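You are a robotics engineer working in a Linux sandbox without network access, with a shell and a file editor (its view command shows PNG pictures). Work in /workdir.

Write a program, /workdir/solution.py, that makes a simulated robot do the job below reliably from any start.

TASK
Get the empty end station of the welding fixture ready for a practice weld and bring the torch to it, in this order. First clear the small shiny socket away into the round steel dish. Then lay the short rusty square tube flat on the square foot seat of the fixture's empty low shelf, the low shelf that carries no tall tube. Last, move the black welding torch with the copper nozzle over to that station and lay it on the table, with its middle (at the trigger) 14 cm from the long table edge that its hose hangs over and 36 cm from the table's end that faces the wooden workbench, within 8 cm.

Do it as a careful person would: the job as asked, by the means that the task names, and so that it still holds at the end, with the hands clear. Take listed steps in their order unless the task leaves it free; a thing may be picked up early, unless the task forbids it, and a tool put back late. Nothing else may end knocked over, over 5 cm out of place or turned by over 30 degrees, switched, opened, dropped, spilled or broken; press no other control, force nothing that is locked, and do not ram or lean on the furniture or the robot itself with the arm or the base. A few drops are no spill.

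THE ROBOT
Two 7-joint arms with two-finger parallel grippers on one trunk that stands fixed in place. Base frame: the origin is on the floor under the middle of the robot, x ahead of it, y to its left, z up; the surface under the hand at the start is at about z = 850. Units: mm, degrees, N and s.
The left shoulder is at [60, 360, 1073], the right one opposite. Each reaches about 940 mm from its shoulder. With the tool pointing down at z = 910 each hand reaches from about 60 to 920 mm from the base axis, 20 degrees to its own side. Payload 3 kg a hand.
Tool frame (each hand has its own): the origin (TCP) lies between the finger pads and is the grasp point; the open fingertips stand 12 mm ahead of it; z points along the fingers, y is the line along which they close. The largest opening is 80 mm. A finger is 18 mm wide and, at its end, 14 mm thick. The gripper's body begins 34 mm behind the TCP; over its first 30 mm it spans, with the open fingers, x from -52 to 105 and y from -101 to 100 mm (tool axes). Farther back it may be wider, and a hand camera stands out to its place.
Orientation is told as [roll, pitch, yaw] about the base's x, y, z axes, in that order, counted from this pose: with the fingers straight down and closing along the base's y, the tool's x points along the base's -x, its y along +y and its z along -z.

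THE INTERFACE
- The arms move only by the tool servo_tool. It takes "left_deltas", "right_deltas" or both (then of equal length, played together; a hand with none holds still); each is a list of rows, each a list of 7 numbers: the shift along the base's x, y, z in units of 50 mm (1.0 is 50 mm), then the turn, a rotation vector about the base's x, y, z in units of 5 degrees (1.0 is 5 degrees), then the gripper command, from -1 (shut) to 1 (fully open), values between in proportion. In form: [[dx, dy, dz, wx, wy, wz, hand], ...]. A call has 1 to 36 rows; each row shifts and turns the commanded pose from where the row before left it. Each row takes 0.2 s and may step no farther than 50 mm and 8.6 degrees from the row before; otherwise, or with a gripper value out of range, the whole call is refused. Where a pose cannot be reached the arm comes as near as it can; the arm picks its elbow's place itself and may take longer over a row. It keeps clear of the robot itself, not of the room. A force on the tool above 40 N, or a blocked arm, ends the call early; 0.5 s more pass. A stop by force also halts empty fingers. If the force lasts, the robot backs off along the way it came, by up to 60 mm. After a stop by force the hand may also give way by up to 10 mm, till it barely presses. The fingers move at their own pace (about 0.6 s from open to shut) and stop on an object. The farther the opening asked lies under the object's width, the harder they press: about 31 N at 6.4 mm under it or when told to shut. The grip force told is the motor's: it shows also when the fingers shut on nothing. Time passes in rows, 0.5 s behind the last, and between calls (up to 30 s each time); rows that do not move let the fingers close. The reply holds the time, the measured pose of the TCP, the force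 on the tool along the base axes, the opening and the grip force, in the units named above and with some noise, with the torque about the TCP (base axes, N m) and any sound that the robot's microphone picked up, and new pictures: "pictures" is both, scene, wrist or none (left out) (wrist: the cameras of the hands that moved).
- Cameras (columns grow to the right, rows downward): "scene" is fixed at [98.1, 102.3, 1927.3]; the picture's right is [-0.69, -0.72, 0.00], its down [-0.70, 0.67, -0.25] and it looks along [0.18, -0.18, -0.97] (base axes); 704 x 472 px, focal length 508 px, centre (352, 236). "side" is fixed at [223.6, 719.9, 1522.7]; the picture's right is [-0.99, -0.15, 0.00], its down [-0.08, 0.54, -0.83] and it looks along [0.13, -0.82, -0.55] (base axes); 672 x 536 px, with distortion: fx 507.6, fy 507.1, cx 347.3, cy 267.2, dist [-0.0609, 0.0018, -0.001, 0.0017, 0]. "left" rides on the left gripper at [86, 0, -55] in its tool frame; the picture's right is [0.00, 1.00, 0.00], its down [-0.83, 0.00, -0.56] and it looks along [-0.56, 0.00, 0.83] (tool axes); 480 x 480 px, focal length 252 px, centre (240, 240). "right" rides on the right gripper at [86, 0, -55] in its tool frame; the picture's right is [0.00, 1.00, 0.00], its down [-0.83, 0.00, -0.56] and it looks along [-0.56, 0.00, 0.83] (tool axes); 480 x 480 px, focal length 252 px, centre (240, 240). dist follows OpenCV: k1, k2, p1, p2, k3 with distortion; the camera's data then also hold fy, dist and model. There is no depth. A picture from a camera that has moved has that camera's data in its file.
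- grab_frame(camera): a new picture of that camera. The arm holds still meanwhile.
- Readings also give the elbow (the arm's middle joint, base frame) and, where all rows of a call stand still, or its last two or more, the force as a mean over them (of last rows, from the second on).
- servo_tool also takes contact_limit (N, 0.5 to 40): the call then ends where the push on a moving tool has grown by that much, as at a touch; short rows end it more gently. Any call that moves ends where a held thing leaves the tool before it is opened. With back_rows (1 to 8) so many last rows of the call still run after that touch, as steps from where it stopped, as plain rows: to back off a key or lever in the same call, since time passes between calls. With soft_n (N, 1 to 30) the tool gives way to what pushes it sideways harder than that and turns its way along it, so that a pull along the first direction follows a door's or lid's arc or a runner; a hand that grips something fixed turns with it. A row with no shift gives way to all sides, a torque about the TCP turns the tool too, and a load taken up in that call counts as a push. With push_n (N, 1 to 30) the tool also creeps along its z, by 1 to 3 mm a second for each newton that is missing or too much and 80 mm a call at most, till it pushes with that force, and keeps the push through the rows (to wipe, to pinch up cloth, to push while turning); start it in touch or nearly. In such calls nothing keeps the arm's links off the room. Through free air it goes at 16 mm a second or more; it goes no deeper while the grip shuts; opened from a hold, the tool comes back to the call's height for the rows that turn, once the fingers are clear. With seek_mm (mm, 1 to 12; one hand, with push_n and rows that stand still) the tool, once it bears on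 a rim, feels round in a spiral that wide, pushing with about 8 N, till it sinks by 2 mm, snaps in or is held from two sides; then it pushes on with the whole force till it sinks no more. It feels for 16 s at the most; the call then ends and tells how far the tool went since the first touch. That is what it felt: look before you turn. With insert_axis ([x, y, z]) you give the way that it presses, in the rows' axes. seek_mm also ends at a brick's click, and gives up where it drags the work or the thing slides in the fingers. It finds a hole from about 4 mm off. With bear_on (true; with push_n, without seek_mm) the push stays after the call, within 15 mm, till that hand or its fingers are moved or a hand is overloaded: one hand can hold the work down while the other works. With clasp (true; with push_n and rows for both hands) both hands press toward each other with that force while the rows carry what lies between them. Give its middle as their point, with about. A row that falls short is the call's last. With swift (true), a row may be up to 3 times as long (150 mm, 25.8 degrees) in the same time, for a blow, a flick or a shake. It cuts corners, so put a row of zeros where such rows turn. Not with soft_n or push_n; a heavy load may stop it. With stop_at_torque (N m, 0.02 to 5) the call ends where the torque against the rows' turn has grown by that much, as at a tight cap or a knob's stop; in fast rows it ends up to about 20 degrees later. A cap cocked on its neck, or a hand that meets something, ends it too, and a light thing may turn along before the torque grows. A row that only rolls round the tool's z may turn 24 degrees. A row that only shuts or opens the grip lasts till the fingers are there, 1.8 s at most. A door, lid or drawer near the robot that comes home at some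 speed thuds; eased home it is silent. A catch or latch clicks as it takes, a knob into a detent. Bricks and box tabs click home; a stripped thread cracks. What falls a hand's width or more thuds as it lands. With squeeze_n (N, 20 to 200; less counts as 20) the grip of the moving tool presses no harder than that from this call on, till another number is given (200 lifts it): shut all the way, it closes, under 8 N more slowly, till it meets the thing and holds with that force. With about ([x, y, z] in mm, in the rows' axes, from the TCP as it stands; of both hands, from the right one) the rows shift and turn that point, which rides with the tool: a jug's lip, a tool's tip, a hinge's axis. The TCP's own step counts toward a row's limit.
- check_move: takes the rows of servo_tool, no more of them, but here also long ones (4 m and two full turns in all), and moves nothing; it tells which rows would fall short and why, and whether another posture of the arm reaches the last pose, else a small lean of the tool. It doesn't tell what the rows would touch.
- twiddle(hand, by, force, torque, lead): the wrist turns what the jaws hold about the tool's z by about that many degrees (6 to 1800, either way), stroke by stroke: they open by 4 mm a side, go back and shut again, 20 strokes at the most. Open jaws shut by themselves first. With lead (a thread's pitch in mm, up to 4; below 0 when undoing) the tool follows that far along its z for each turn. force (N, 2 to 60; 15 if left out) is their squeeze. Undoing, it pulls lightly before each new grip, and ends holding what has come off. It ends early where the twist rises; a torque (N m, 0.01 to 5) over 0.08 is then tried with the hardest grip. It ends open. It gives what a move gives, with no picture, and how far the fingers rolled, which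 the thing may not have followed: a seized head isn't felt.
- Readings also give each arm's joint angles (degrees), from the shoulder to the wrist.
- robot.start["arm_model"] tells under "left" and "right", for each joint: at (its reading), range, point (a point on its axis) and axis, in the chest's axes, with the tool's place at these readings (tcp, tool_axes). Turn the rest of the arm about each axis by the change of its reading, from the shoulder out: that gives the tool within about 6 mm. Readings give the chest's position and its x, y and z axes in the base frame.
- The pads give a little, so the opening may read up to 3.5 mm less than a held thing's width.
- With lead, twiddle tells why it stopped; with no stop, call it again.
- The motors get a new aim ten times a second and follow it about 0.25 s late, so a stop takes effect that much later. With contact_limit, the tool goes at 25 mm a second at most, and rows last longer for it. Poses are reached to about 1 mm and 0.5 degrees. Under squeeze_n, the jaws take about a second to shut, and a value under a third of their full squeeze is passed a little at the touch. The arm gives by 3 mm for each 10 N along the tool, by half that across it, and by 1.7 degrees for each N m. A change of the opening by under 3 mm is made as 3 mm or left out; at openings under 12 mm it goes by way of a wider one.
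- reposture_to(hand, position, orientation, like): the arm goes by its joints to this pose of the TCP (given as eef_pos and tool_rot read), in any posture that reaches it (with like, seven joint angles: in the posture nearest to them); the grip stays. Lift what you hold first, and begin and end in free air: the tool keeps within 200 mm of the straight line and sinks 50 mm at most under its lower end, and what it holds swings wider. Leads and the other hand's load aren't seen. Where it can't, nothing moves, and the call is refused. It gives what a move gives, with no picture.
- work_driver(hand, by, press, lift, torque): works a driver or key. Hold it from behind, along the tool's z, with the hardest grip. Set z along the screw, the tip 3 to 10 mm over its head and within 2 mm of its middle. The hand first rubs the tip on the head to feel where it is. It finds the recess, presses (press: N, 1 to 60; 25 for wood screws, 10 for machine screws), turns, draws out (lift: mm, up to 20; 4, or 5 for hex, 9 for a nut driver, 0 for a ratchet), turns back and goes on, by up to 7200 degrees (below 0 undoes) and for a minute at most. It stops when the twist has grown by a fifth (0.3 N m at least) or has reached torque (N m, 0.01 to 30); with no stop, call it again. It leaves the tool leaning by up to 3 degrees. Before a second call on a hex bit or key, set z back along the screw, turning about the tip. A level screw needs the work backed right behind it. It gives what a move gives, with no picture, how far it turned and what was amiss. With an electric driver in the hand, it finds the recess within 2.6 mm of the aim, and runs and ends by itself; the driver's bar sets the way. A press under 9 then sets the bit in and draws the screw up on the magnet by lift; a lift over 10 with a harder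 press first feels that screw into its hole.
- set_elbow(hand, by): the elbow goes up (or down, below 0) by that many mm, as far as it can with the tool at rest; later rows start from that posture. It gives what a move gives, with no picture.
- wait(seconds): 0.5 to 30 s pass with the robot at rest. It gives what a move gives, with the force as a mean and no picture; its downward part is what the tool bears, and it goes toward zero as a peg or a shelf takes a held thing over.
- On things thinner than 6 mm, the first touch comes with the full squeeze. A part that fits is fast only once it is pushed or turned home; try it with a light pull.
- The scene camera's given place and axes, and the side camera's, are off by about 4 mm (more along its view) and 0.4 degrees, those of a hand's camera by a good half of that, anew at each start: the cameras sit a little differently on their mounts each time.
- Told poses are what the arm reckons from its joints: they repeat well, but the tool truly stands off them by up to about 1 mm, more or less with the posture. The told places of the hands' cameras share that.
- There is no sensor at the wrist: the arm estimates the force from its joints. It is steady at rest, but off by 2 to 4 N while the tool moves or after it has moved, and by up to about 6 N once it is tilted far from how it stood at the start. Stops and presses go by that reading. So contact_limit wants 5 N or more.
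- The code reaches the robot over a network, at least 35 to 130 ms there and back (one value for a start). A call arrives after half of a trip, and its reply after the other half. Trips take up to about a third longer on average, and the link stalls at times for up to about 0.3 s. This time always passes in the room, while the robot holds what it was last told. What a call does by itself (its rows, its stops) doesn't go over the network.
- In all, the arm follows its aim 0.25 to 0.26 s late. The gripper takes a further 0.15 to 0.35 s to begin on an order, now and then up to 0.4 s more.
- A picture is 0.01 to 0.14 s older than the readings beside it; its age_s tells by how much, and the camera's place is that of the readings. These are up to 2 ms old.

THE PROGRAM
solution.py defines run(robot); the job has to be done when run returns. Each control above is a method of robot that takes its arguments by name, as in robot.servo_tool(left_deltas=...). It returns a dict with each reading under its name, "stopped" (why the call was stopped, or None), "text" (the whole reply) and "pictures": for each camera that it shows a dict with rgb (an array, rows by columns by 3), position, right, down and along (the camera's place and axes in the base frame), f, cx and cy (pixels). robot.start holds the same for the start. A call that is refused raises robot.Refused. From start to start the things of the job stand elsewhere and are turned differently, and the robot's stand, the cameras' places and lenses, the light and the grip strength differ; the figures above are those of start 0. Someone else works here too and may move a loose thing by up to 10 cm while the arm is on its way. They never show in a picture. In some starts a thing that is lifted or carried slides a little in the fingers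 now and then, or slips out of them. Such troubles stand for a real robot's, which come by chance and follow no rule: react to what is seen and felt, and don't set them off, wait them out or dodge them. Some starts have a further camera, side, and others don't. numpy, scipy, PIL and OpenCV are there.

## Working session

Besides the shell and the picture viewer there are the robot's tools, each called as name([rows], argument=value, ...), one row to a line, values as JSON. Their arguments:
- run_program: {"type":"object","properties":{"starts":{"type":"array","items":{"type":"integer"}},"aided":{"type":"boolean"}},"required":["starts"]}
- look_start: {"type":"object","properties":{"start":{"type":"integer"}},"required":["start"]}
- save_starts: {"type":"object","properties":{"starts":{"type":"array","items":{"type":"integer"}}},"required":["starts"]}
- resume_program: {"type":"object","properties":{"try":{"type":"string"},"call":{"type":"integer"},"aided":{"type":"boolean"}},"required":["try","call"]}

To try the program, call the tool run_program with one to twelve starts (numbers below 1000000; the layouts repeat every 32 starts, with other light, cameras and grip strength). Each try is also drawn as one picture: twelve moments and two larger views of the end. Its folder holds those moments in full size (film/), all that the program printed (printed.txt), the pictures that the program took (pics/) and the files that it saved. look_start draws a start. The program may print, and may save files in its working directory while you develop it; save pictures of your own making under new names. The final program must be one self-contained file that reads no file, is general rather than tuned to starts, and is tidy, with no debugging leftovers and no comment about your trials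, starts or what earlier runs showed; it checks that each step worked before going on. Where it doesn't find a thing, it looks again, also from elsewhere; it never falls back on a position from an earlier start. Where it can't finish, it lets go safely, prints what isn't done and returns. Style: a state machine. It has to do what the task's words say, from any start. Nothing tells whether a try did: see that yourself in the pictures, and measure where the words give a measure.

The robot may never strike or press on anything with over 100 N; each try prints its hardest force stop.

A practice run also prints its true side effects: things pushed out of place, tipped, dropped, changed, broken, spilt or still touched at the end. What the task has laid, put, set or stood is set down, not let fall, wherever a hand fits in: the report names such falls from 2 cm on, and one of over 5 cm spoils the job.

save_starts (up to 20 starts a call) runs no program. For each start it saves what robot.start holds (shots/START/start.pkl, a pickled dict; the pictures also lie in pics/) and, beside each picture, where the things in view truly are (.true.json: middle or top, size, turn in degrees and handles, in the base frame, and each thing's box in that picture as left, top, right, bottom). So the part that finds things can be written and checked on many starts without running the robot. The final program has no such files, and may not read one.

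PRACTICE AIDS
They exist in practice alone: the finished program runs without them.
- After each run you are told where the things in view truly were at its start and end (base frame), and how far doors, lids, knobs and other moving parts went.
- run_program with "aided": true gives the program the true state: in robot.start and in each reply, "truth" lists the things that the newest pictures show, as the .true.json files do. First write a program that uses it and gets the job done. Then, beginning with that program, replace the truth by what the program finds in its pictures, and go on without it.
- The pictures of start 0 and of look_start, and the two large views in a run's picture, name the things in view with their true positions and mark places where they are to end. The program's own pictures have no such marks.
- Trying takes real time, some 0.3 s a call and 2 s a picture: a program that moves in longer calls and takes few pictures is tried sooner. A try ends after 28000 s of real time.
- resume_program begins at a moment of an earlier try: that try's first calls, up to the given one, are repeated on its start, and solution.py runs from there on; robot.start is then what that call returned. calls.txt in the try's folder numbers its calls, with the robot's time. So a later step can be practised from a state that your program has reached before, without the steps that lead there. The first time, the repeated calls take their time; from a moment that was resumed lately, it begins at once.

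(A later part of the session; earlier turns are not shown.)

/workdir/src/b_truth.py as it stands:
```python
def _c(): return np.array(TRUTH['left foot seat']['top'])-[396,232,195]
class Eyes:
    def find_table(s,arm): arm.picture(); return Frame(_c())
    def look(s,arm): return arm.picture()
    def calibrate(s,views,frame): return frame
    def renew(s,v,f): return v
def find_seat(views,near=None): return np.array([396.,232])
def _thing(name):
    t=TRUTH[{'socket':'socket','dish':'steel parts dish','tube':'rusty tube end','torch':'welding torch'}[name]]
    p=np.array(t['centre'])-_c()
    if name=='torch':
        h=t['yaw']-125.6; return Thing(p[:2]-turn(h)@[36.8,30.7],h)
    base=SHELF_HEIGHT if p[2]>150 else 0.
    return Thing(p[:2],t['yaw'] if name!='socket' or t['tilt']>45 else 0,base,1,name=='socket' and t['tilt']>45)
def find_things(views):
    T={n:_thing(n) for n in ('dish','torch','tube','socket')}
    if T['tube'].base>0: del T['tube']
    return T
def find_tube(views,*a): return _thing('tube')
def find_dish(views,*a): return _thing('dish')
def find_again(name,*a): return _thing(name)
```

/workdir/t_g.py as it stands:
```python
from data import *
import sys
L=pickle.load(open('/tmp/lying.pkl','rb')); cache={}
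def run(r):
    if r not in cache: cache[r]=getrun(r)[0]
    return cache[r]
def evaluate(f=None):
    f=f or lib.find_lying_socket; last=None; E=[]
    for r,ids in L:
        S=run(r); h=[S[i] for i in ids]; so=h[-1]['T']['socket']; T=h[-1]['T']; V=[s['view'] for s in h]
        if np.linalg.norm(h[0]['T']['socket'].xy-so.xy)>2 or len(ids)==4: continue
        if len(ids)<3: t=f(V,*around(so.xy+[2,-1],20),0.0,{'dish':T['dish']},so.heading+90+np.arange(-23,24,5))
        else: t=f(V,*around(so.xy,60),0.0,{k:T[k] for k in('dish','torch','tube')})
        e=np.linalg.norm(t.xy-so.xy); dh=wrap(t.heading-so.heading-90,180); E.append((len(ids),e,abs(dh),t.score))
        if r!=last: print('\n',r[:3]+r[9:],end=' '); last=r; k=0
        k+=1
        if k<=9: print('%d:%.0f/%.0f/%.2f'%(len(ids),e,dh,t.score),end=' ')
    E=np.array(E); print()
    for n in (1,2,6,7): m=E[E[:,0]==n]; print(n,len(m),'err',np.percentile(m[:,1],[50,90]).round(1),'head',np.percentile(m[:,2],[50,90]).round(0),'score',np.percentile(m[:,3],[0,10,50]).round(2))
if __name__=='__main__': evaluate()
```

```bash
cd /workdir && ls && cat build.sh && wc -l src/* && cat src/a_head.py src/c_room.py
```

```text
__pycache__
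boxes.py
build.sh
cover.py
data.py
dev.py
final_v1.py
final_v2.py
fix.py
hand.py
lg.sh
lib.py
lying.py
margins.py
odd.py
odd2.py
odd3.py
odd4.py
odd5.py
odd6.py
pics
replay.py
res.py
runs
sheet.py
shots
solution.py
src
start0
summ.py
summ2.py
surveys.py
t_a.py
t_b.py
t_c.py
t_d.py
t_e.py
t_f.py
t_find.py
t_g.py
t_h.py
t_hand.py
t_i.py
t_prof.py
t_table.py
t_torch.py
t_v.py
v
#!/bin/bash
# build.sh truth|eyes|final
cd /workdir
case $1 in
 truth) cat src/a_head.py src/b_truth.py src/c_room.py src/d_arm.py src/e_job.py src/z_spy.py > solution.py;;
 eyes) cat src/a_head.py src/c_room.py src/b_eyes.py src/d_arm.py src/e_job.py src/z_spy.py > solution.py;;
 final) cat src/a_head.py src/c_room.py src/b_eyes.py src/d_arm.py src/e_job.py > solution.py;;
esac
  128 src/a_head.py
  385 src/b_eyes.py
   21 src/b_truth.py
  161 src/c_room.py
  100 src/d_arm.py
  494 src/e_job.py
   53 src/t1.py
   21 src/t2.py
   50 src/z_spy.py
 1413 total
"""Ready the empty end station of the welding fixture and bring the torch to it.

The right arm does the work and its hand camera does the seeing; the left arm is parked.
Lengths are in mm and angles in degrees. Once the table is found, everything is told in the
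table frame: its origin is the top's corner between the long edge next to the robot and the end
that faces the workbench, x runs into the table, y along the long edge and z up.
A hand pose is [x, y, z, yaw, lean]; a positive lean tips the hand so that its camera rises.
"""
import copy
import heapq
import itertools
from collections import Counter
from dataclasses import dataclass, replace

import cv2
import numpy as np
from scipy import ndimage, signal
from scipy.optimize import least_squares
from scipy.spatial.transform import Rotation

TABLE_HEIGHT = 850.0
HOLE_PITCH, HOLE_RADIUS, HOLE_CHAMFER = 50.0, 8.0, 1.0
TORCH_GOAL, TORCH_TOLERANCE = np.array([140.0, 360.0]), 80.0
HOSE_HEADING = -52.0    # the way in which its hose lets the torch lie at the station

SOCKET_RADIUS, SOCKET_BORE, SOCKET_LENGTH = 9.5, 6.0, 28.0
TUBE_LENGTH, TUBE_SIDE = 70.0, 25.0
DISH_RADIUS, DISH_HEIGHT, DISH_FLOOR_RADIUS, DISH_FLOOR = 75.0, 42.0, 62.0, 14.0

# The torch, from the point of its handle's axis beside the trigger; x runs toward the neck.
TORCH_AXIS_HEIGHT, TORCH_BEND = 18.0, 35.0
TORCH_MIDDLE = np.array([24.0, 19.0])
TORCH_TRIGGER = np.array([0.0, 22.5])
TORCH_NOZZLE = np.array([220.0, 50.0])
TORCH_GRIP = np.array([-50.0, 0.0])
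TORCH_RODS = [  # from, to, radius: handle, trigger, sleeve, neck, bend, nozzle
    ((-150, 0, 18), (52, 0, 18), 19), ((-25, 23, 17), (22, 22, 17), 7), ((66, 0, 19), (112, 0, 19), 11),
    ((112, 0, 20), (148, 0, 21), 7), ((148, 0, 21), (188, 27, 22), 7), ((194, 31, 22), (240, 64, 22), 11)]

# The fixture as boxes (low corner, high corner), from the middle of the empty station's seat.
SHELF_HEIGHT, SEAT_HALF = 195.0, 51.0
SHELF_BOX = ((-111, -51, -11), (139, 69, 0))
FIXTURE_BOXES = [
    SHELF_BOX,
    ((-64, -45, 0), (-52, 44, 8)),            # front stop bar
    ((-41, 50, 0), (34, 60, 8)),              # side stop bar
    ((-81, -205, -195), (125, 745, -185)),    # base plate
    ((-62, -205, -185), (70, -108, -160)),    # foot of the tall post
    ((-42, -180, -185), (10, -132, 275)),     # tall post
    ((-34, -235, 243), (60, 33, 420)),        # clamp head over the seat
    ((-35, -24, -185), (12, 24, -11)),        # leg of the shelf
    ((-35, 80, -185), (-7, 106, -158)),       # knurled bolt
    ((-35, 195, -185), (100, 315, -160)),     # foot of the middle station
    ((-8, 232, -185), (42, 282, 50)),         # its leg
    ((-36, 190, 45), (210, 360, 170)),        # its shelf and clamp
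    ((-126, 468, -11), (137, 595, 15)),       # the other low shelf
    ((-42, 495, -185), (60, 750, 505))]       # the tall tube, its post and clamp head

CAMERA_PLACE = np.array([86.0, 0.0, -55.0])
CAMERA_AXES = np.array([[0.0, 1.0, 0.0], [-0.83, 0.0, -0.56], [-0.56, 0.0, 0.83]])
FINGERS_DOWN = np.diag([-1.0, 1.0, -1.0])
WIDEST = 80.0


class Setback(Exception):
    """A step did not go as planned; the state machine looks again and retries."""


# ---------------------------------------------------------------- geometry

def turn(degrees):
    """The 2 x 2 rotation matrix."""
    c, s = np.cos(np.radians(degrees)), np.sin(np.radians(degrees))
    return np.array([[c, -s], [s, c]])


def wrap(degrees, period=360.0):
    return (degrees + period / 2) % period - period / 2


def about_z(degrees):
    return Rotation.from_euler("z", degrees, degrees=True).as_matrix()


def tool_axes(pose):
    """The tool's x, y and z axes as columns, for one pose or an array of them."""
    angles = np.asarray(pose, float)[..., [4, 3]]
    return Rotation.from_euler("yz", angles, degrees=True).as_matrix() @ FINGERS_DOWN


def shifted(pose, x=0.0, y=0.0, z=0.0):
    return np.asarray(pose, float) + [x, y, z, 0, 0]


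def camera_pose(x, y, z, yaw, lean):
    """The hand pose that puts the hand camera at x, y, z."""
    pose = np.array([x, y, z, yaw, lean], float)
    pose[:3] -= tool_axes(pose) @ CAMERA_PLACE
    return pose


@dataclass
class Frame:
    """A level frame, told in the base frame."""
    origin: np.ndarray
    yaw: float = 0.0

    def to_base(self, pose):
        place = self.origin + about_z(self.yaw) @ pose[:3]
        return np.array([*place, pose[3] + self.yaw, pose[4]])

    def from_base(self, pose):
        place = about_z(-self.yaw) @ (pose[:3] - self.origin)
        return np.array([*place, pose[3] - self.yaw, pose[4]])


@dataclass
class Thing:
    """Where a loose thing lies: its middle, its heading and the height of what it rests on."""
    xy: np.ndarray
    heading: float = 0.0
    base: float = 0.0
    score: float = 0.0
    lying: bool = False

    def point(self, local):
        return self.xy + np.asarray(local, float) @ turn(self.heading).T


# ---------------------------------------------------------------- keeping clear

def box_points(low, high, step=16.0):
    """Points on the faces of a box."""
    ticks = [np.linspace(a, b, int(np.ceil((b - a) / step)) + 1) for a, b in zip(low, high)]
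    points = np.array(list(itertools.product(*ticks)))
    return points[((points == low) | (points == high)).any(axis=1)]


def wrist_points():
    """The wrist behind the gripper: a cylinder round the tool's z."""
    angle, z = np.meshgrid(np.radians(np.arange(0, 360, 24)), np.linspace(-280, -100, 19))
    return np.stack([46 * np.cos(angle), 46 * np.sin(angle), z], -1).reshape(-1, 3)


HAND_POINTS = np.vstack([
    box_points((-20, -101, -62), (20, 101, -34), 13),    # gripper's body, lower part
    box_points((-31, -102, -100), (31, 102, -62), 20),   # and upper part
    box_points((-52, -19, -85), (-28, 19, -41)),         # box on its back
    box_points((72, -13, -86), (110, 13, -47)),          # camera
    box_points((30, -6, -92), (72, 6, -70)),             # camera's bracket
    box_points((-35, -89, -152), (35, -40, -104)),       # guiding grip on the wrist
    wrist_points()])
FINGER_POINTS = np.vstack([box_points((-9, 0, -8), (9, 14, 12), 7),
                           box_points((-10, 4, -34), (10, 26, -16), 10)])


def finger_points(opening):
    finger = FINGER_POINTS + [0, opening / 2, 0]
    return np.vstack([finger, finger * [1, -1, 1]])


def box_distance(points, low, high):
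    """Signed distance from points to a box."""
    beyond = np.maximum(np.subtract(low, points), points - high)
    outside = np.sqrt((np.maximum(beyond, 0) ** 2).sum(-1))
    return outside + np.minimum(beyond.max(-1), 0)


def rod_distance(points, start, end, radius):
    along = np.subtract(end, start)
    share = np.clip((points - start) @ along / (along @ along), 0, 1)
    return np.linalg.norm(points - start - share[..., None] * along, axis=-1) - radius


def thing_distance(name, thing, points):
    """Distance from points to the loose thing of that name."""
    local = (points - [*thing.xy, thing.base]) @ about_z(thing.heading)
    if name == "torch":
        return np.min([rod_distance(local, *rod) for rod in TORCH_RODS], axis=0)
    if name == "dish":
        section = np.stack([np.hypot(local[..., 0], local[..., 1]), local[..., 2]], -1)
        return rod_distance(section, (DISH_FLOOR_RADIUS + 2, DISH_FLOOR - 4), (DISH_RADIUS - 2, DISH_HEIGHT - 2), 2)
    size = thing_size(name, thing)
    return box_distance(local, size * [-0.5, -0.5, 0], size * [0.5, 0.5, 1])


def thing_size(name, thing):
    """Length, width and height of the tube or the socket as it lies."""
    if name == "tube":
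        return np.array([TUBE_LENGTH, TUBE_SIDE, TUBE_SIDE])
    across = 2 * SOCKET_RADIUS
    return np.array([SOCKET_LENGTH, across, across] if thing.lying else [across, across, SOCKET_LENGTH])


def thing_points(name, thing):
    """Points that outline the loose thing of that name."""
    if name == "torch":
        ring = np.array([[0, 1, 0], [0, -1, 0], [0, 0, -1], [1, 0, 0]])
        local = np.vstack([(np.linspace(start, end, 10)[:, None] + ring * radius).reshape(-1, 3)
                           for start, end, radius in TORCH_RODS])
    else:
        size = thing_size(name, thing)
        local = box_points(size * [-0.5, -0.5, 0], size * [0.5, 0.5, 1], 13)
    return local @ about_z(thing.heading).T + [*thing.xy, thing.base]


def sweep(path, step=15.0):
    """Poses along a path of waypoints, about a step apart at the hand's far ends."""
    poses = [np.asarray(path[0], float)]
    for start, end in zip(path, path[1:]):
        change = np.subtract(end, start)
        way = np.linalg.norm(change[:3]) + 2 * abs(change[3]) + 4 * abs(change[4])
        poses.extend(np.linspace(start, end, int(np.ceil(way / step)) + 1)[1:])
    return np.array(poses)


class Room:
    """What is known to stand on the table, and how far the hand keeps from it."""

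    def __init__(self, shoulder, seat):
        self.shoulder, self.seat = shoulder, seat
        self.things = {}

    def fixture_distance(self, points):
        local = points.reshape(-1, 3) - [*self.seat, SHELF_HEIGHT]
        distance = 50.0
        for low, high in FIXTURE_BOXES:
            near = local[local[:, 0] > low[0] - distance]
            near = near[(near[:, 2] < high[2] + distance) & (near[:, 2] > low[2] - distance)]
            if len(near):
                distance = min(distance, box_distance(near, low, high).min())
        return distance

    def things_distance(self, points, ignore=()):
        distance = 50.0
        for name, thing in self.things.items():
            low = points[np.abs(points[..., 2] - thing.base) < 70]
            if name not in ignore and len(low):
                distance = min(distance, thing_distance(name, thing, low).min())
        return distance

    def elbow_room(self, poses):
        """How much farther the arm could fold, as the distance of its wrist from its shoulder."""
        along = tool_axes(poses)[:, :, 2]
        offset = poses[:, :3] - 207 * along - self.shoulder
        axial = (offset * along).sum(-1)
        radial = np.sqrt((offset ** 2).sum(-1) - axial ** 2)
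        return np.hypot(axial, radial - 88).min() - 175

    def clearance(self, path, opening, ignore=(), load=None):
        """The least room of the hand and its load along a path, as a share of the room wanted.

        The load is a set of points in the tool frame. The named things do not count, and the
        fingers and the load may come right down on the table and the seat.
        """
        poses = sweep(path)
        to_table = tool_axes(poses).transpose(0, 2, 1)
        hand = HAND_POINTS @ to_table + poses[:, None, :3]
        tips = finger_points(opening) if load is None else np.vstack([finger_points(opening), load])
        tips = tips @ to_table + poses[:, None, :3]
        on_seat = (np.abs(tips[..., :2] - self.seat).max(-1) < SEAT_HALF) & (tips[..., 2] > SHELF_HEIGHT - 8)
        return min(self.fixture_distance(hand) / 25, self.fixture_distance(tips[~on_seat]) / 12,
                   self.things_distance(hand, ignore) / 10, self.things_distance(tips, ignore) / 10,
                   hand[..., 2].min() / 10, self.elbow_room(poses) / 55)

    def route(self, start, end, opening, load=None):
        """Waypoints to the end: straight if that is clear, else up and back from the fixture."""
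        routes = [[end]]
        top = max(start[2], end[2])
        for lane, height, rise in itertools.product((600, -230, -290, -340), (0, 90, 150, 250), (True, False)):
            height = max(top, height)
            legs = []
            for pose in (start, end):
                back, up = min(0, self.seat[0] + lane - pose[0]), height - pose[2]
                legs.append([shifted(pose, z=up) if rise else shifted(pose, x=back), shifted(pose, x=back, z=up)])
            routes.append([*legs[0], *legs[1][::-1], end])
        wanted = min(1.0, *(self.clearance([pose], opening, load=load) - 0.05 for pose in (start, end)))
        rooms = {}
        for waypoints in routes:
            key = np.array(waypoints).tobytes()
            if key not in rooms:
                rooms[key] = self.clearance([start, *waypoints], opening, load=load), waypoints
                if rooms[key][0] >= wanted:
                    return waypoints
        room, waypoints = max(rooms.values(), key=lambda entry: entry[0])
        if room < min(0.25, wanted - 0.1):
            raise Setback("there is no clear way for the hand")
        return waypoints
```

```bash
cd /workdir && cat src/b_eyes.py
```

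```text
# ---------------------------------------------------------------- seeing

WORK_AREA = (0, 0), (315, 620)    # the table in front of the fixture
DISH_RINGS = (DISH_RADIUS - 1, DISH_HEIGHT), (DISH_FLOOR_RADIUS, DISH_FLOOR)


def around(xy, reach):
    """The low and the high corner of a square."""
    return np.subtract(xy, reach), np.add(xy, reach)


class Patch:
    """A rectangle of a level plane, sampled like a picture: rows run along x, columns along y."""

    def __init__(self, low, high, z=0.0, step=1.0):
        self.low, self.z, self.step = np.array(low, float), z, step
        self.shape = tuple(np.ceil((np.array(high) - self.low) / step).astype(int) + 1)

    def places(self):
        return self.low + self.step * np.moveaxis(np.indices(self.shape), 0, -1)

    def within(self, low, high):
        places = self.places()
        return ((places >= low) & (places <= high)).all(-1)

    def sample(self, field, xy):
        cells = (np.moveaxis(np.asarray(xy), -1, 0).T - self.low).T / self.step
        return ndimage.map_coordinates(field, cells, order=1)

    def peak(self, field):
        """The place and the value of a field's maximum."""
        cell = np.array(np.unravel_index(np.argmax(field), field.shape))
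        top, fine = field[tuple(cell)], cell.astype(float)
        for axis, unit in enumerate(np.eye(2, dtype=int)):
            if 0 < cell[axis] < field.shape[axis] - 1:
                before, after = field[tuple(cell - unit)], field[tuple(cell + unit)]
                fine[axis] += (after - before) / (2 * (2 * top - before - after) + 1e-9)
        return self.low + self.step * fine, float(top)


class View:
    """A picture of the hand camera: its brightness, its redness, and where the camera stood."""

    def __init__(self, picture, opening):
        self.lens = np.array([[picture["f"], 0, picture["cx"]], [0, picture["f"], picture["cy"]], [0, 0, 1]])
        self.told_place = np.array(picture["position"], float)
        self.told_axes = np.array([picture["right"], picture["down"], picture["along"]], float)
        self.place, self.axes = self.told_place, self.told_axes
        self.free = self.past_the_hand(picture["rgb"].shape[:2], opening)
        red, green, blue = np.moveaxis(picture["rgb"].astype(np.float32) + 15, -1, 0)
        redness = cv2.GaussianBlur(np.log(red / np.sqrt(green * blue)), (0, 0), 1.0)
        self.layers = np.dstack([np.log((red + green + blue) / 3), redness - np.median(redness[self.free > 0])])

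    def past_the_hand(self, shape, opening):
        """The mask of the pixels that the fingers and the gripper's body leave free."""
        hand = np.zeros(shape, np.uint8)
        body = np.array(list(itertools.product((0, 24), (-100, 100), (-33,))))
        for part in (*np.split(finger_points(opening), 2), body):
            pixels = (part - CAMERA_PLACE) @ CAMERA_AXES.T @ self.lens.T
            cv2.fillConvexPoly(hand, cv2.convexHull((pixels[:, :2] / pixels[:, 2:]).astype(np.int32)), 1)
        return 1 - cv2.dilate(hand, np.ones((15, 15), np.uint8))

    def located(self, frame, mount):
        """Tell the camera's pose in this frame; the mount is its true shift and turn from the told pose."""
        to_frame = about_z(-frame.yaw)
        self.place = to_frame @ (self.told_place + mount[:3] @ self.told_axes - frame.origin)
        self.axes = Rotation.from_rotvec(mount[3:], degrees=True).as_matrix() @ self.told_axes @ to_frame.T
        return self

    def project(self, points):
        pixels = (points - self.place) @ self.axes.T @ self.lens.T
        return pixels[..., :2] / np.maximum(pixels[..., 2:], 1)

    def past(self, things):
        """This view without what the dish, if it is among these things, hides in it."""
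        view = copy.copy(self)
        if "dish" in things:
            circle = np.array([about_z(angle)[0] for angle in range(0, 360, 10)])
            rims = np.vstack([circle * (radius + 1) + [*things["dish"].xy, z] for radius, z in DISH_RINGS])
            view.free = cv2.fillConvexPoly(self.free.copy(), cv2.convexHull(np.int32(self.project(rims))), 0)
        return view

    def plan(self, patch):
        """The layers as seen from above if all lay in the patch's plane, and the mask of what is seen."""
        offset = np.array([*patch.low, patch.z]) - self.place
        to_camera = self.axes @ np.column_stack([[0, patch.step, 0], [patch.step, 0, 0], offset])
        options = dict(M=self.lens @ to_camera, dsize=patch.shape[::-1], flags=cv2.INTER_LINEAR | cv2.WARP_INVERSE_MAP)
        pixels_per_cell = patch.step * self.lens[0, 0] / abs(offset[2])
        layers = cv2.GaussianBlur(self.layers, (0, 0), 0.3 * pixels_per_cell) if pixels_per_cell > 1.5 else self.layers
        away = patch.places() - self.place[:2]
        ahead = away @ self.axes[2, :2] + offset[2] * self.axes[2, 2] > 20
        steep = np.linalg.norm(away, axis=-1) < -2.6 * offset[2]
        seen = cv2.erode(cv2.warpPerspective(self.free, **options), np.ones((5, 5), np.uint8)) * ahead * steep
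        return cv2.warpPerspective(layers, borderMode=cv2.BORDER_REPLICATE, **options), seen.astype(np.float32)

    def slopes(self, patch):
        """The layers' gradients in the patch's plane, per cell, as x + iy; and the mask of what is seen."""
        layers, seen = self.plan(patch)
        layers = cv2.GaussianBlur(layers, (0, 0), 0.8)
        along_x, along_y = (cv2.Scharr(layers, cv2.CV_32F, dx, 1 - dx, scale=1 / 32) for dx in (0, 1))
        return (along_x + 1j * along_y) * seen[..., None], seen


def correlate(field, kernel):
    """The real part of the correlation of two complex pictures."""
    return signal.fftconvolve(np.complex64(field), np.complex64(kernel[::-1, ::-1].conj()), "same").real


def ring_kernel(radius, step, power=1):
    """Unit normals of a circle, raised to a power, spread over about a cell and summing to one."""
    size = int(radius / step) + 3
    rows, columns = np.mgrid[-size:size + 1, -size:size + 1]
    weight = np.exp(-0.5 * ((np.hypot(rows, columns) - radius / step) / 0.7) ** 2)
    return weight / weight.sum() * np.exp(1j * power * np.arctan2(columns, rows))


def hole_map(view, patch):
    """How much each place looks like the middle of a hole, from 0 to 1, and the mask of what is seen."""
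    slopes, seen = view.slopes(patch)
    slope = slopes[..., 0]
    size = int(2 * HOLE_RADIUS / patch.step) + 1
    whole = cv2.erode(seen, np.ones((size, size), np.uint8))
    return correlate(slope / (np.abs(slope) + 0.05), ring_kernel(HOLE_RADIUS, patch.step)) * whole, whole


def lattice(yaw, phase, low, high):
    """The sites of a grid of holes, for indices from low to high."""
    steps = np.stack(np.meshgrid(*map(np.arange, low, high), indexing="ij"), -1)
    return (phase + HOLE_PITCH * steps) @ turn(yaw).T


def find_corner(views):
    """The table frame as seen in these views, from where its grid of holes begins; or None."""
    patch = Patch(*around(views[0].place[:2] + [200, 0], 520), step=2.0)
    maps, masks = zip(*(hole_map(view, patch) for view in views))
    holes, seen = np.sum(maps, 0) / np.maximum(np.sum(masks, 0), 1), np.max(masks, 0)
    holes -= np.maximum(cv2.dilate(holes, np.uint8(np.abs(ring_kernel(14, patch.step)) > 0.008)), 0)
    peaks = (holes == ndimage.maximum_filter(holes, 9)) & (holes > 0.15)
    spots, yaws = patch.places()[peaks], np.arange(-30, 30, 0.2)
    if len(spots) < 20:
        return None
    waves = np.array([np.exp(2j * np.pi * spots @ turn(yaw) / HOLE_PITCH).mean(0) for yaw in yaws])
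    best = np.argmax(np.abs(waves).sum(1))
    yaw, phase = yaws[best], np.angle(waves[best]) / (2 * np.pi) * HOLE_PITCH
    sites = lattice(yaw, phase, (-5, -25), (25, 25))
    found = np.clip(patch.sample(ndimage.maximum_filter(holes, 3), sites) * 10 - 1.3, 0, 1)
    gain = (found - 0.12) * patch.sample(seen, sites)
    beyond = gain[::-1, ::-1].cumsum(0).cumsum(1)[::-1, ::-1]
    i, j = np.unravel_index(np.argmax(beyond), beyond.shape)
    bare_row, bare_column = gain[i - 1, j:].sum(), gain[i:, j - 1].sum()
    if min(i, j) == 0 or beyond[i, j] < 15 or max(bare_row, bare_column) > -0.3:
        return None
    return Frame(np.array([*(sites[i, j] - turn(yaw) @ [HOLE_PITCH / 2, HOLE_PITCH / 2]), TABLE_HEIGHT]), yaw)


def sighted_holes(view):
    """The holes in front of the fixture that a view shows well: where they are, and their pixels."""
    patch = Patch((0, 0), (320, 700))
    holes, seen = hole_map(view, patch)
    sightings = []
    for site in lattice(0, HOLE_PITCH / 2, (0, 0), (6, 14)).reshape(-1, 2):
        near = Patch(*around(site, 8))
        row, column = (near.low - patch.low).astype(int)
        window = np.s_[row:row + near.shape[0], column:column + near.shape[1]]
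        xy, score = near.peak(holes[window])
        if score > 0.33 and seen[window].all() and np.abs(xy - site).max() < 7:
            sightings.append([*site, -HOLE_CHAMFER, *view.project(np.array([*xy, 0]))])
    return np.reshape(sightings, (-1, 5))


class Eyes:
    """The hand camera, with the correction of its mount."""

    def __init__(self, arm):
        self.arm, self.mount = arm, np.zeros(6)

    def look(self):
        return View(self.arm.picture(), self.arm.width).located(self.arm.frame, self.mount)

    def calibrate(self, views):
        """Fit the camera's mount and the arm's table frame to the holes in these views."""
        first = self.arm.frame
        spread = np.array([2, 2, 2, 0.3, 0.3, 0.3, 5, 5, 2, 1])

        def apply(values):
            self.mount, self.arm.frame = values[:6], Frame(first.origin + values[6:9], first.yaw + values[9])
            return [view.located(self.arm.frame, self.mount) for view in views]

        def misfit(values):
            errors = [view.project(holes[:, :3]) - holes[:, 3:] for view, holes in zip(apply(values), sightings)]
            return np.concatenate([np.vstack(errors).ravel(), values / spread])

        values = np.concatenate([self.mount, np.zeros(4)])
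        for _ in range(2):
            sightings = [sighted_holes(view) for view in apply(values)]
            if sum(map(len, sightings)) > 30:
                values = least_squares(misfit, values, loss="soft_l1", f_scale=0.7).x
        apply(values)


def pooled(views, patch, measure):
    """The mean of a measure of the views' gradients. What lies in the patch's plane adds up in it."""
    total, count = 0, 0.25 * len(views)
    for view in views:
        slopes, seen = view.slopes(patch)
        if seen.any():
            grain = np.median(np.abs(slopes[..., 0][seen > 0]))
            total, count = total + measure(slopes, 2 * grain + 0.008), count + seen
    return total / count if np.ndim(count) else np.zeros(patch.shape, complex)


def edges(slopes, faint):
    """Edges of either sign, as a strength up to one with twice the angle of their normal."""
    doubled = slopes ** 2 @ [1, 4]
    return doubled / (np.abs(doubled) + faint ** 2)


def brightening(slopes, faint):
    """The way in which it gets brighter, with a strength up to one."""
    return slopes[..., 0] / (np.abs(slopes[..., 0]) + 2 * faint)


def rectangle(low, high):
    (x0, y0), (x1, y1) = low, high
    return [((x0, y0), (x1, y0)), ((x0, y1), (x1, y1)), ((x0, y0), (x0, y1)), ((x1, y0), (x1, y1))]


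def line_kernel(lines, heading, step):
    """Straight edges, turned by the heading, in the form that `edges` gives them."""
    ends = np.array(lines, float) @ turn(heading).T / step
    size = int(np.abs(ends).max()) + 4
    kernel, count = np.zeros((2 * size + 1,) * 2, complex), 0
    for start, end in ends:
        cells = np.linspace(start, end, int(np.linalg.norm(end - start)) + 1) + size
        normal, weight = complex(*(end - start)) * 1j, len(cells) ** -0.5
        for corner in itertools.product((0, 1), repeat=2):
            index = cells.astype(int) + corner
            share = (1 - np.abs(cells - index)).prod(1)
            np.add.at(kernel, tuple(index.T), weight * share * (normal / abs(normal)) ** 2)
        count += weight * len(cells)
    return kernel / count


def free_of(things, patch, margin):
    """The mask of the patch's places that keep this margin from the things and lie outside the dish."""
    places = patch.places()
    points = np.dstack([places, np.full(patch.shape, TORCH_AXIS_HEIGHT)])
    free = np.ones(patch.shape, bool)
    for name, thing in things.items():
        if name == "dish":
            free &= np.linalg.norm(places - thing.xy, axis=-1) > DISH_FLOOR_RADIUS + margin
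        else:
            free &= thing_distance(name, thing, points) > margin
    return free


def find_seat(views, low, high):
    """The middle of the empty seat, from the outline of its shelf and of the two stop bars on it."""
    score, margin = 0, 140
    for low_corner, high_corner in FIXTURE_BOXES[:3]:
        patch = Patch(np.subtract(low, margin), np.add(high, margin), SHELF_HEIGHT + high_corner[2], 1.5)
        lines = rectangle(low_corner[:2], high_corner[:2])
        weight = 0.6 if high_corner[2] == 0 else 0.2
        score += weight * correlate(pooled(views, patch, edges), line_kernel(lines, 0, patch.step))
    xy, top = patch.peak(score * patch.within(low, high))
    return Thing(xy, score=top)


def find_dish(views, low, high):
    """The dish, from the circles of its rim and of its floor."""
    score = 0
    for radius, z in DISH_RINGS:
        patch = Patch(np.subtract(low, DISH_RADIUS), np.add(high, DISH_RADIUS), z, 2.0)
        score += correlate(pooled(views, patch, edges), ring_kernel(radius, patch.step, 2)) / 2
    xy, top = patch.peak(score)
    return Thing(xy, score=top)


def find_box(views, patch, size, weight, headings):
    """The best outline of a rectangle in the patch's plane; each of its four sides must show."""
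    field = pooled(views, patch, edges)
    sides = rectangle(np.multiply(size, -0.5), np.multiply(size, 0.5))
    fits = []
    for heading in headings:
        each = [correlate(field, line_kernel([side], heading, patch.step)) for side in sides]
        xy, top = patch.peak(weight * np.sqrt(np.maximum(each, 0)).mean(0) ** 2)
        fits.append(Thing(xy, heading, score=top))
    return max(fits, key=lambda fit: fit.score)


def find_tube(views, low, high, base, others, headings=range(0, 180, 4), step=1.5):
    """The tube, from the outline of its top face."""
    views = [view.past(others) for view in views]
    patch = Patch(np.subtract(low, 40), np.add(high, 40), base + TUBE_SIDE - 0.5, step)
    allowed = free_of(others, patch, 10) & patch.within(low, high)
    return replace(find_box(views, patch, (TUBE_LENGTH, TUBE_SIDE - 1), allowed, headings), base=base)


def find_standing_socket(views, low, high, base, others, step=1.0):
    """The socket, from the ring of its top: dark within, and mostly brighter than what is round it."""
    views = [view.past(others) for view in views]
    patch = Patch(np.subtract(low, 15), np.add(high, 15), base + SOCKET_LENGTH, step)
    rising, outlines = pooled(views, patch, brightening), pooled(views, patch, edges)
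    inner, outer = (correlate(rising, ring_kernel(radius, step)) for radius in (SOCKET_BORE, SOCKET_RADIUS))
    outline = correlate(outlines, ring_kernel(SOCKET_RADIUS, step, 2))
    score = np.sqrt(np.maximum(inner, 0) * np.maximum(outline - outer, 0) / 2)
    xy, top = patch.peak(score * free_of(others, patch, 3) * patch.within(low, high))
    return Thing(xy, base=base, score=top)


def find_lying_socket(views, low, high, base, others, headings=range(0, 180, 10), step=1.0):
    """The socket on its side, from its outline and the reflections that fill it."""
    views = [view.past(others) for view in views]
    patch = Patch(np.subtract(low, 20), np.add(high, 20), base + SOCKET_RADIUS + 1, step)
    glitter = np.abs(pooled(views, patch, lambda slopes, faint: np.abs(edges(slopes, 3 * faint))))
    weight = 2 * cv2.GaussianBlur(glitter, (0, 0), 4 / step) * free_of(others, patch, 8) * patch.within(low, high)
    socket = find_box(views, patch, (SOCKET_LENGTH, 2 * SOCKET_RADIUS), weight, headings)
    return replace(socket, base=base, lying=True)


def red_bars(views, low, high):
    """Longish red or copper things at the torch's height, each with its length as its score."""
    patch = Patch(low, high, TORCH_AXIS_HEIGHT + 4)
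    plans = [view.plan(patch) for view in views]
    red = sum((layers[..., 1] > 0.22) * seen for layers, seen in plans)
    labels, count = ndimage.label(red > 0.5 * np.maximum(sum(seen for _, seen in plans), 1))
    bars = []
    for label in range(1, count + 1):
        places = patch.places()[labels == label]
        if len(places) > 150:
            spreads, axes = np.linalg.eigh(np.cov(places.T))
            heading = np.degrees(np.arctan2(axes[1, 1], axes[0, 1]))
            bars.append(Thing(places.mean(0), heading, score=np.sqrt(12 * spreads[1])))
    return [bar for bar in bars if 35 < bar.score < 85]


def find_torch(views, low, high):
    """The torch, from its red trigger and its copper nozzle."""
    span = TORCH_NOZZLE - TORCH_TRIGGER
    best = Thing(np.zeros(2))
    for trigger, nozzle in itertools.permutations(red_bars(views, low, high), 2):
        seen = nozzle.xy - trigger.xy
        heading = wrap(np.degrees(np.arctan2(seen[1], seen[0]) - np.arctan2(span[1], span[0])))
        misfit = max(abs(np.linalg.norm(seen) - np.linalg.norm(span)), abs(wrap(trigger.heading - heading, 180)),
                     abs(wrap(nozzle.heading - heading - TORCH_BEND, 180)))
        if 1 - misfit / 30 > best.score:
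            origin = (trigger.xy + nozzle.xy - turn(heading) @ (TORCH_TRIGGER + TORCH_NOZZLE)) / 2
            best = Thing(origin, heading, score=1 - misfit / 30)
    return best


def sure(thing, least):
    """The thing if it was seen with at least this score, else None."""
    return thing if thing.score >= least else None


def find_socket(views, things):
    """The socket in the dish, or else on the table, standing or lying; or None."""
    if "dish" in things:
        floor = (*around(things["dish"].xy, DISH_FLOOR_RADIUS - 8), DISH_FLOOR, {})
        socket = sure(find_standing_socket(views, *floor), 0.14) or sure(find_lying_socket(views, *floor), 0.07)
        if socket:
            return socket
    low, high = WORK_AREA
    return (sure(find_standing_socket(views, low, high, 0.0, things), 0.2)
            or sure(find_lying_socket(views, low, np.subtract(high, 22), 0.0, things), 0.16))


def find_again(name, views, things):
    """The named thing as these close views show it near its last place; or None."""
    before = things[name]
    near = (*around(before.xy, 20), before.base, {} if before.base else {"dish": things["dish"]})
    if name == "tube":
        return sure(find_tube(views, *near, before.heading + np.arange(-14, 15, 2), step=1.0), 0.25)
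    if name == "socket" and before.lying:
        return sure(find_lying_socket(views, *near, before.heading + np.arange(-20, 21, 5)), 0.2)
    if name == "socket":
        return sure(find_standing_socket(views, *near), 0.2)
    trigger = before.point(TORCH_TRIGGER)
    for bar in red_bars(views, *around(trigger, 60)):
        if abs(wrap(bar.heading - before.heading, 180)) < 10:
            return replace(before, xy=before.xy + bar.xy - trigger)
    return None
```

```bash
cd /workdir && cat src/d_arm.py; cat t_h.py t_i.py; cat odd6.py
```

```text
# ---------------------------------------------------------------- moving

class Arm:
    """One arm, moved through hand poses that are told in a level frame."""

    def __init__(self, robot, side):
        self.robot, self.side = robot, side
        self.reply = robot.start
        self.frame = Frame(np.array([0.0, 0.0, TABLE_HEIGHT]))
        self.opening = WIDEST
        self.yaw = self.reading("tool_rot")[2]    # in the base frame, counted past full turns

    def reading(self, name):
        return self.reply[f"{self.side}_{name}"]

    @property
    def width(self):
        return self.reading("gripper_width")

    def measured(self):
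        """The TCP's place and the tool's axes in the base frame."""
        rotation = Rotation.from_euler("xyz", self.reading("tool_rot"), degrees=True)
        return np.array(self.reading("eef_pos"), float), rotation.as_matrix() @ FINGERS_DOWN

    @property
    def pose(self):
        _, lean, yaw = self.reading("tool_rot")
        return self.frame.from_base(np.array([*self.reading("eef_pos"), self.yaw + wrap(yaw - self.yaw), lean]))

    def rows(self, poses):
        """The rows that lead from the measured pose through these poses."""
        place, axes = self.measured()
        rows = []
        for pose in map(self.frame.to_base, poses):
            spin = Rotation.from_matrix(tool_axes(pose) @ axes.T).as_rotvec(degrees=True)
            rows.append([*((pose[:3] - place) / 50), *(spin / 5), self.opening / 40 - 1])
            place, axes = pose[:3], tool_axes(pose)
        return [[float(value) for value in row] for row in rows]

    def play(self, poses, **options):
        """Run one call through the poses; tell why it stopped early, if it did."""
        rows = self.rows(poses)
        self.reply = self.robot.servo_tool(**{f"{self.side}_deltas": rows}, **options)
        self.yaw = self.frame.to_base(self.pose)[3]
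        return self.reply["stopped"]

    def move(self, *waypoints, speed=200.0):
        """Go through the waypoints in straight legs that start and end gently."""
        for end in waypoints:
            start = self.pose
            change = end - start
            spin = abs(change[3]) + abs(change[4])
            if np.linalg.norm(change[:3]) < 2 and spin < 1:
                continue
            count = max(np.linalg.norm(change[:3]) / (0.2 * speed), spin / 7.5) * np.pi / 2
            legs = int(np.ceil(max(count / 32, spin / 150)))
            ease = (1 - np.cos(np.linspace(0, np.pi, int(count / legs) + 3)[1:])) / 2
            for leg in range(legs):
                stopped = self.play(start + change * ((leg + ease[:, None]) / legs))
                if stopped:
                    raise Setback(f"the move was stopped ({stopped})")
            miss = np.abs(self.pose - end)
            if miss[:3].max() > 12 or miss[3:].max() > 6:
                raise Setback("the arm fell short of its aim")

    def touch(self, end, force=8.0):
        """Creep straight to the end; tell whether something was met on the way."""
        start = self.pose
        count = int(np.clip(np.linalg.norm((end - start)[:3]) / 4, 2, 36))
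        return self.play(np.linspace(start, end, count + 1)[1:], contact_limit=force)

    def grip(self, opening):
        self.opening = opening
        still = [0.0] * 6 + [opening / 40 - 1]
        self.reply = self.robot.servo_tool(**{f"{self.side}_deltas": [still] * 4})

    def reaches(self, path):
        """Whether the arm can follow these waypoints from where it stands."""
        poses, start = [], self.pose
        for end in path:
            legs = int(np.ceil(max(abs(end[3] - start[3]) / 60, 1)))
            poses.extend(np.linspace(start, end, legs + 1)[1:])
            start = end
        try:
            answer = self.robot.check_move(**{f"{self.side}_deltas": self.rows(poses)})
        except self.robot.Refused:
            return False
        return "every row is in reach" in answer["text"]

    def shoulder(self):
        place = np.add(self.robot.start["arm_model"][self.side]["point"][1], self.reply["chest position"])
        return self.frame.from_base(np.array([*place, 0, 0]))[:3]

    def raise_elbow(self):
        self.reply = self.robot.set_elbow(hand=self.side, by=200)

    def picture(self):
        return self.robot.grab_frame(camera=self.side)["pictures"][self.side]

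from t_g import *
def body_kernel(heading,step,L=14,W=9.5,band=6):
    size=int(26/step); p=np.moveaxis(np.mgrid[-size:size+1,-size:size+1],0,-1)*step@turn(heading)
    d=box_distance(p,(-L,-W),(L,W)); inside=np.clip(0.5-d/2,0,1); rim=np.clip(0.5-(d-band)/2,0,1)-inside
    return inside/inside.sum(),rim/rim.sum()
def make(z=12,k=3,streak=0.5,rimw=1.0,box=0):
    def f(views,low,high,base,others,headings=range(0,180,10),step=1.0):
        views=[v.past(others) for v in views]
        patch=Patch(np.subtract(low,25),np.add(high,25),base+z,step)
        field=pooled(views,patch,lambda s,f:edges(s,k*f)); glit=np.abs(pooled(views,patch,lambda s,f:np.abs(edges(s,k*f))))
        ok=free_of(others,patch,8)*patch.within(low,high); fits=[]
        for h in headings:
            i,r=body_kernel(h,step)
            sc=correlate(glit,i-rimw*r)+streak*correlate(field,-i*np.exp(2j*np.radians(h)))
            xy,top=patch.peak(sc*ok); fits.append(Thing(xy,h,base,top,True))
        return max(fits,key=lambda t:t.score)
    return f
if __name__=='__main__':
    for kw in (dict(z=12,k=3,streak=0.0),dict(z=12,k=3,streak=0.5),dict(z=12,k=1.5,streak=0.5),dict(z=9.5,k=2,streak=0.5)):
        print(kw); evaluate(make(**kw))
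from t_h import *
from multiprocessing import Pool
def make2(power,z=12,k=3,streak=0.5):
    def f(views,low,high,base,others,headings=range(0,180,10),step=1.0):
        views=[v.past(others) for v in views]
        patch=Patch(np.subtract(low,25),np.add(high,25),base+z,step)
        field=pooled(views,patch,lambda s,f:edges(s,k*f)); glit=np.abs(pooled(views,patch,lambda s,f:np.abs(edges(s,k*f))))
        e=pooled(views,patch,edges); sides=rectangle((-14,-9.5),(14,9.5))
        ok=free_of(others,patch,8)*patch.within(low,high); fits=[]
        for h in headings:
            i,r=body_kernel(h,step)
            sc=np.maximum(correlate(glit,i-r)+streak*correlate(field,-i*np.exp(2j*np.radians(h))),0)
            if power:
                b=np.sqrt(np.maximum([correlate(e,line_kernel([s],h,step)) for s in sides],0)).mean(0)**2
                sc=sc**(1-power)*b**power
            xy,top=patch.peak(sc*ok); fits.append(Thing(xy,h,base,top,True))
        return max(fits,key=lambda t:t.score)
    return f
FS={'old':lib.find_lying_socket,'new':make2(0),'mix':make2(0.4)}
def one(r):
    try: S,G=getrun(r)
    except Exception: return []
    out=[]; did=set()
    for g in G:
        if g[0]['tag']!='survey' or len(g)<6: continue
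        h=g[:6]; T=h[-1]['T']; so=T['socket']; V=[s['view'] for s in h]
        if np.linalg.norm(h[0]['T']['socket'].xy-so.xy)>2: continue
        ind=so.base>6
        kind='dishlying' if ind and so.lying else 'table_neg' if ind else 'dish_neg'
        if kind in did and kind!='dishlying': continue
        did.add(kind)
        oth={k:T[k] for k in('dish','torch','tube') if T[k].base<30}
        if kind=='table_neg': R={n:f(V,WORK_AREA[0],np.subtract(WORK_AREA[1],22),0.0,oth) for n,f in FS.items()}
        else: R={n:f(V,*around(T['dish'].xy,54),14.0,{}) for n,f in FS.items()}
        out.append((kind,r,{n:(t.score,np.linalg.norm(t.xy-so.xy),t.xy.round()) for n,t in R.items()}))
    return out
if __name__=='__main__':
    evaluate(FS['mix'])
    with Pool(2) as P: O=sum(P.map(one,[r for r in RUNS if r[:3] in('009','010','011','012','013','019')]),[])
    pickle.dump(O,open('/tmp/O.pkl','wb'))
    for kind in('table_neg','dish_neg','dishlying'):
        for n in FS:
            X=sorted([(round(o[2][n][0],2),round(o[2][n][1]),o[1][:3]+o[1][9:],o[2][n][2].tolist()) for o in O if o[0]==kind],reverse=kind!='dishlying')
            print(kind,n,len(X),[x[0] for x in X][:12],X[:2] if kind!='dishlying' else [x[1] for x in X])
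# dev: tip the socket over beside the dish, then allow only the most awkward of the new grasps
_ip=Job.in_place; Job.in_place=lambda self,name: name!='socket' or _ip(self,name)
_sg=socket_grasps
def socket_grasps(s):
    g=_sg(s)
    if s.lying: g=[x for x in g if abs(abs(wrap(x.pose[3]-s.heading-90,180))-18)<1 and np.linalg.norm(x.pose[:2]-s.xy)>6]
    return g
_survey=Job.survey; _N=[0]
def _odd(self):
    nxt=_survey(self)
    if _N[0]: return nxt
    _N[0]=1; TAG[0]='odd'
    self.pick('socket',lambda s:[g for g in _sg(s) if g.pose[4]>=30])
    d=self.room.things['dish'].xy
    a=max((60,75,90,105),key=lambda a:self.room.things_distance(np.array([[*(d+turn(a)@[100,0]),15.]]),['dish'])); xy=d+turn(a)@[100,0]
    self.carry(np.array([*xy,120,a,-26]))
    self.arm.move(np.array([*xy,50,a,-26]))
    self.arm.grip(50); self.held=None; self.arm.move(shifted(self.arm.pose,z=80))
    return self.survey
_odd.__name__='survey'; Job.survey=_odd
```

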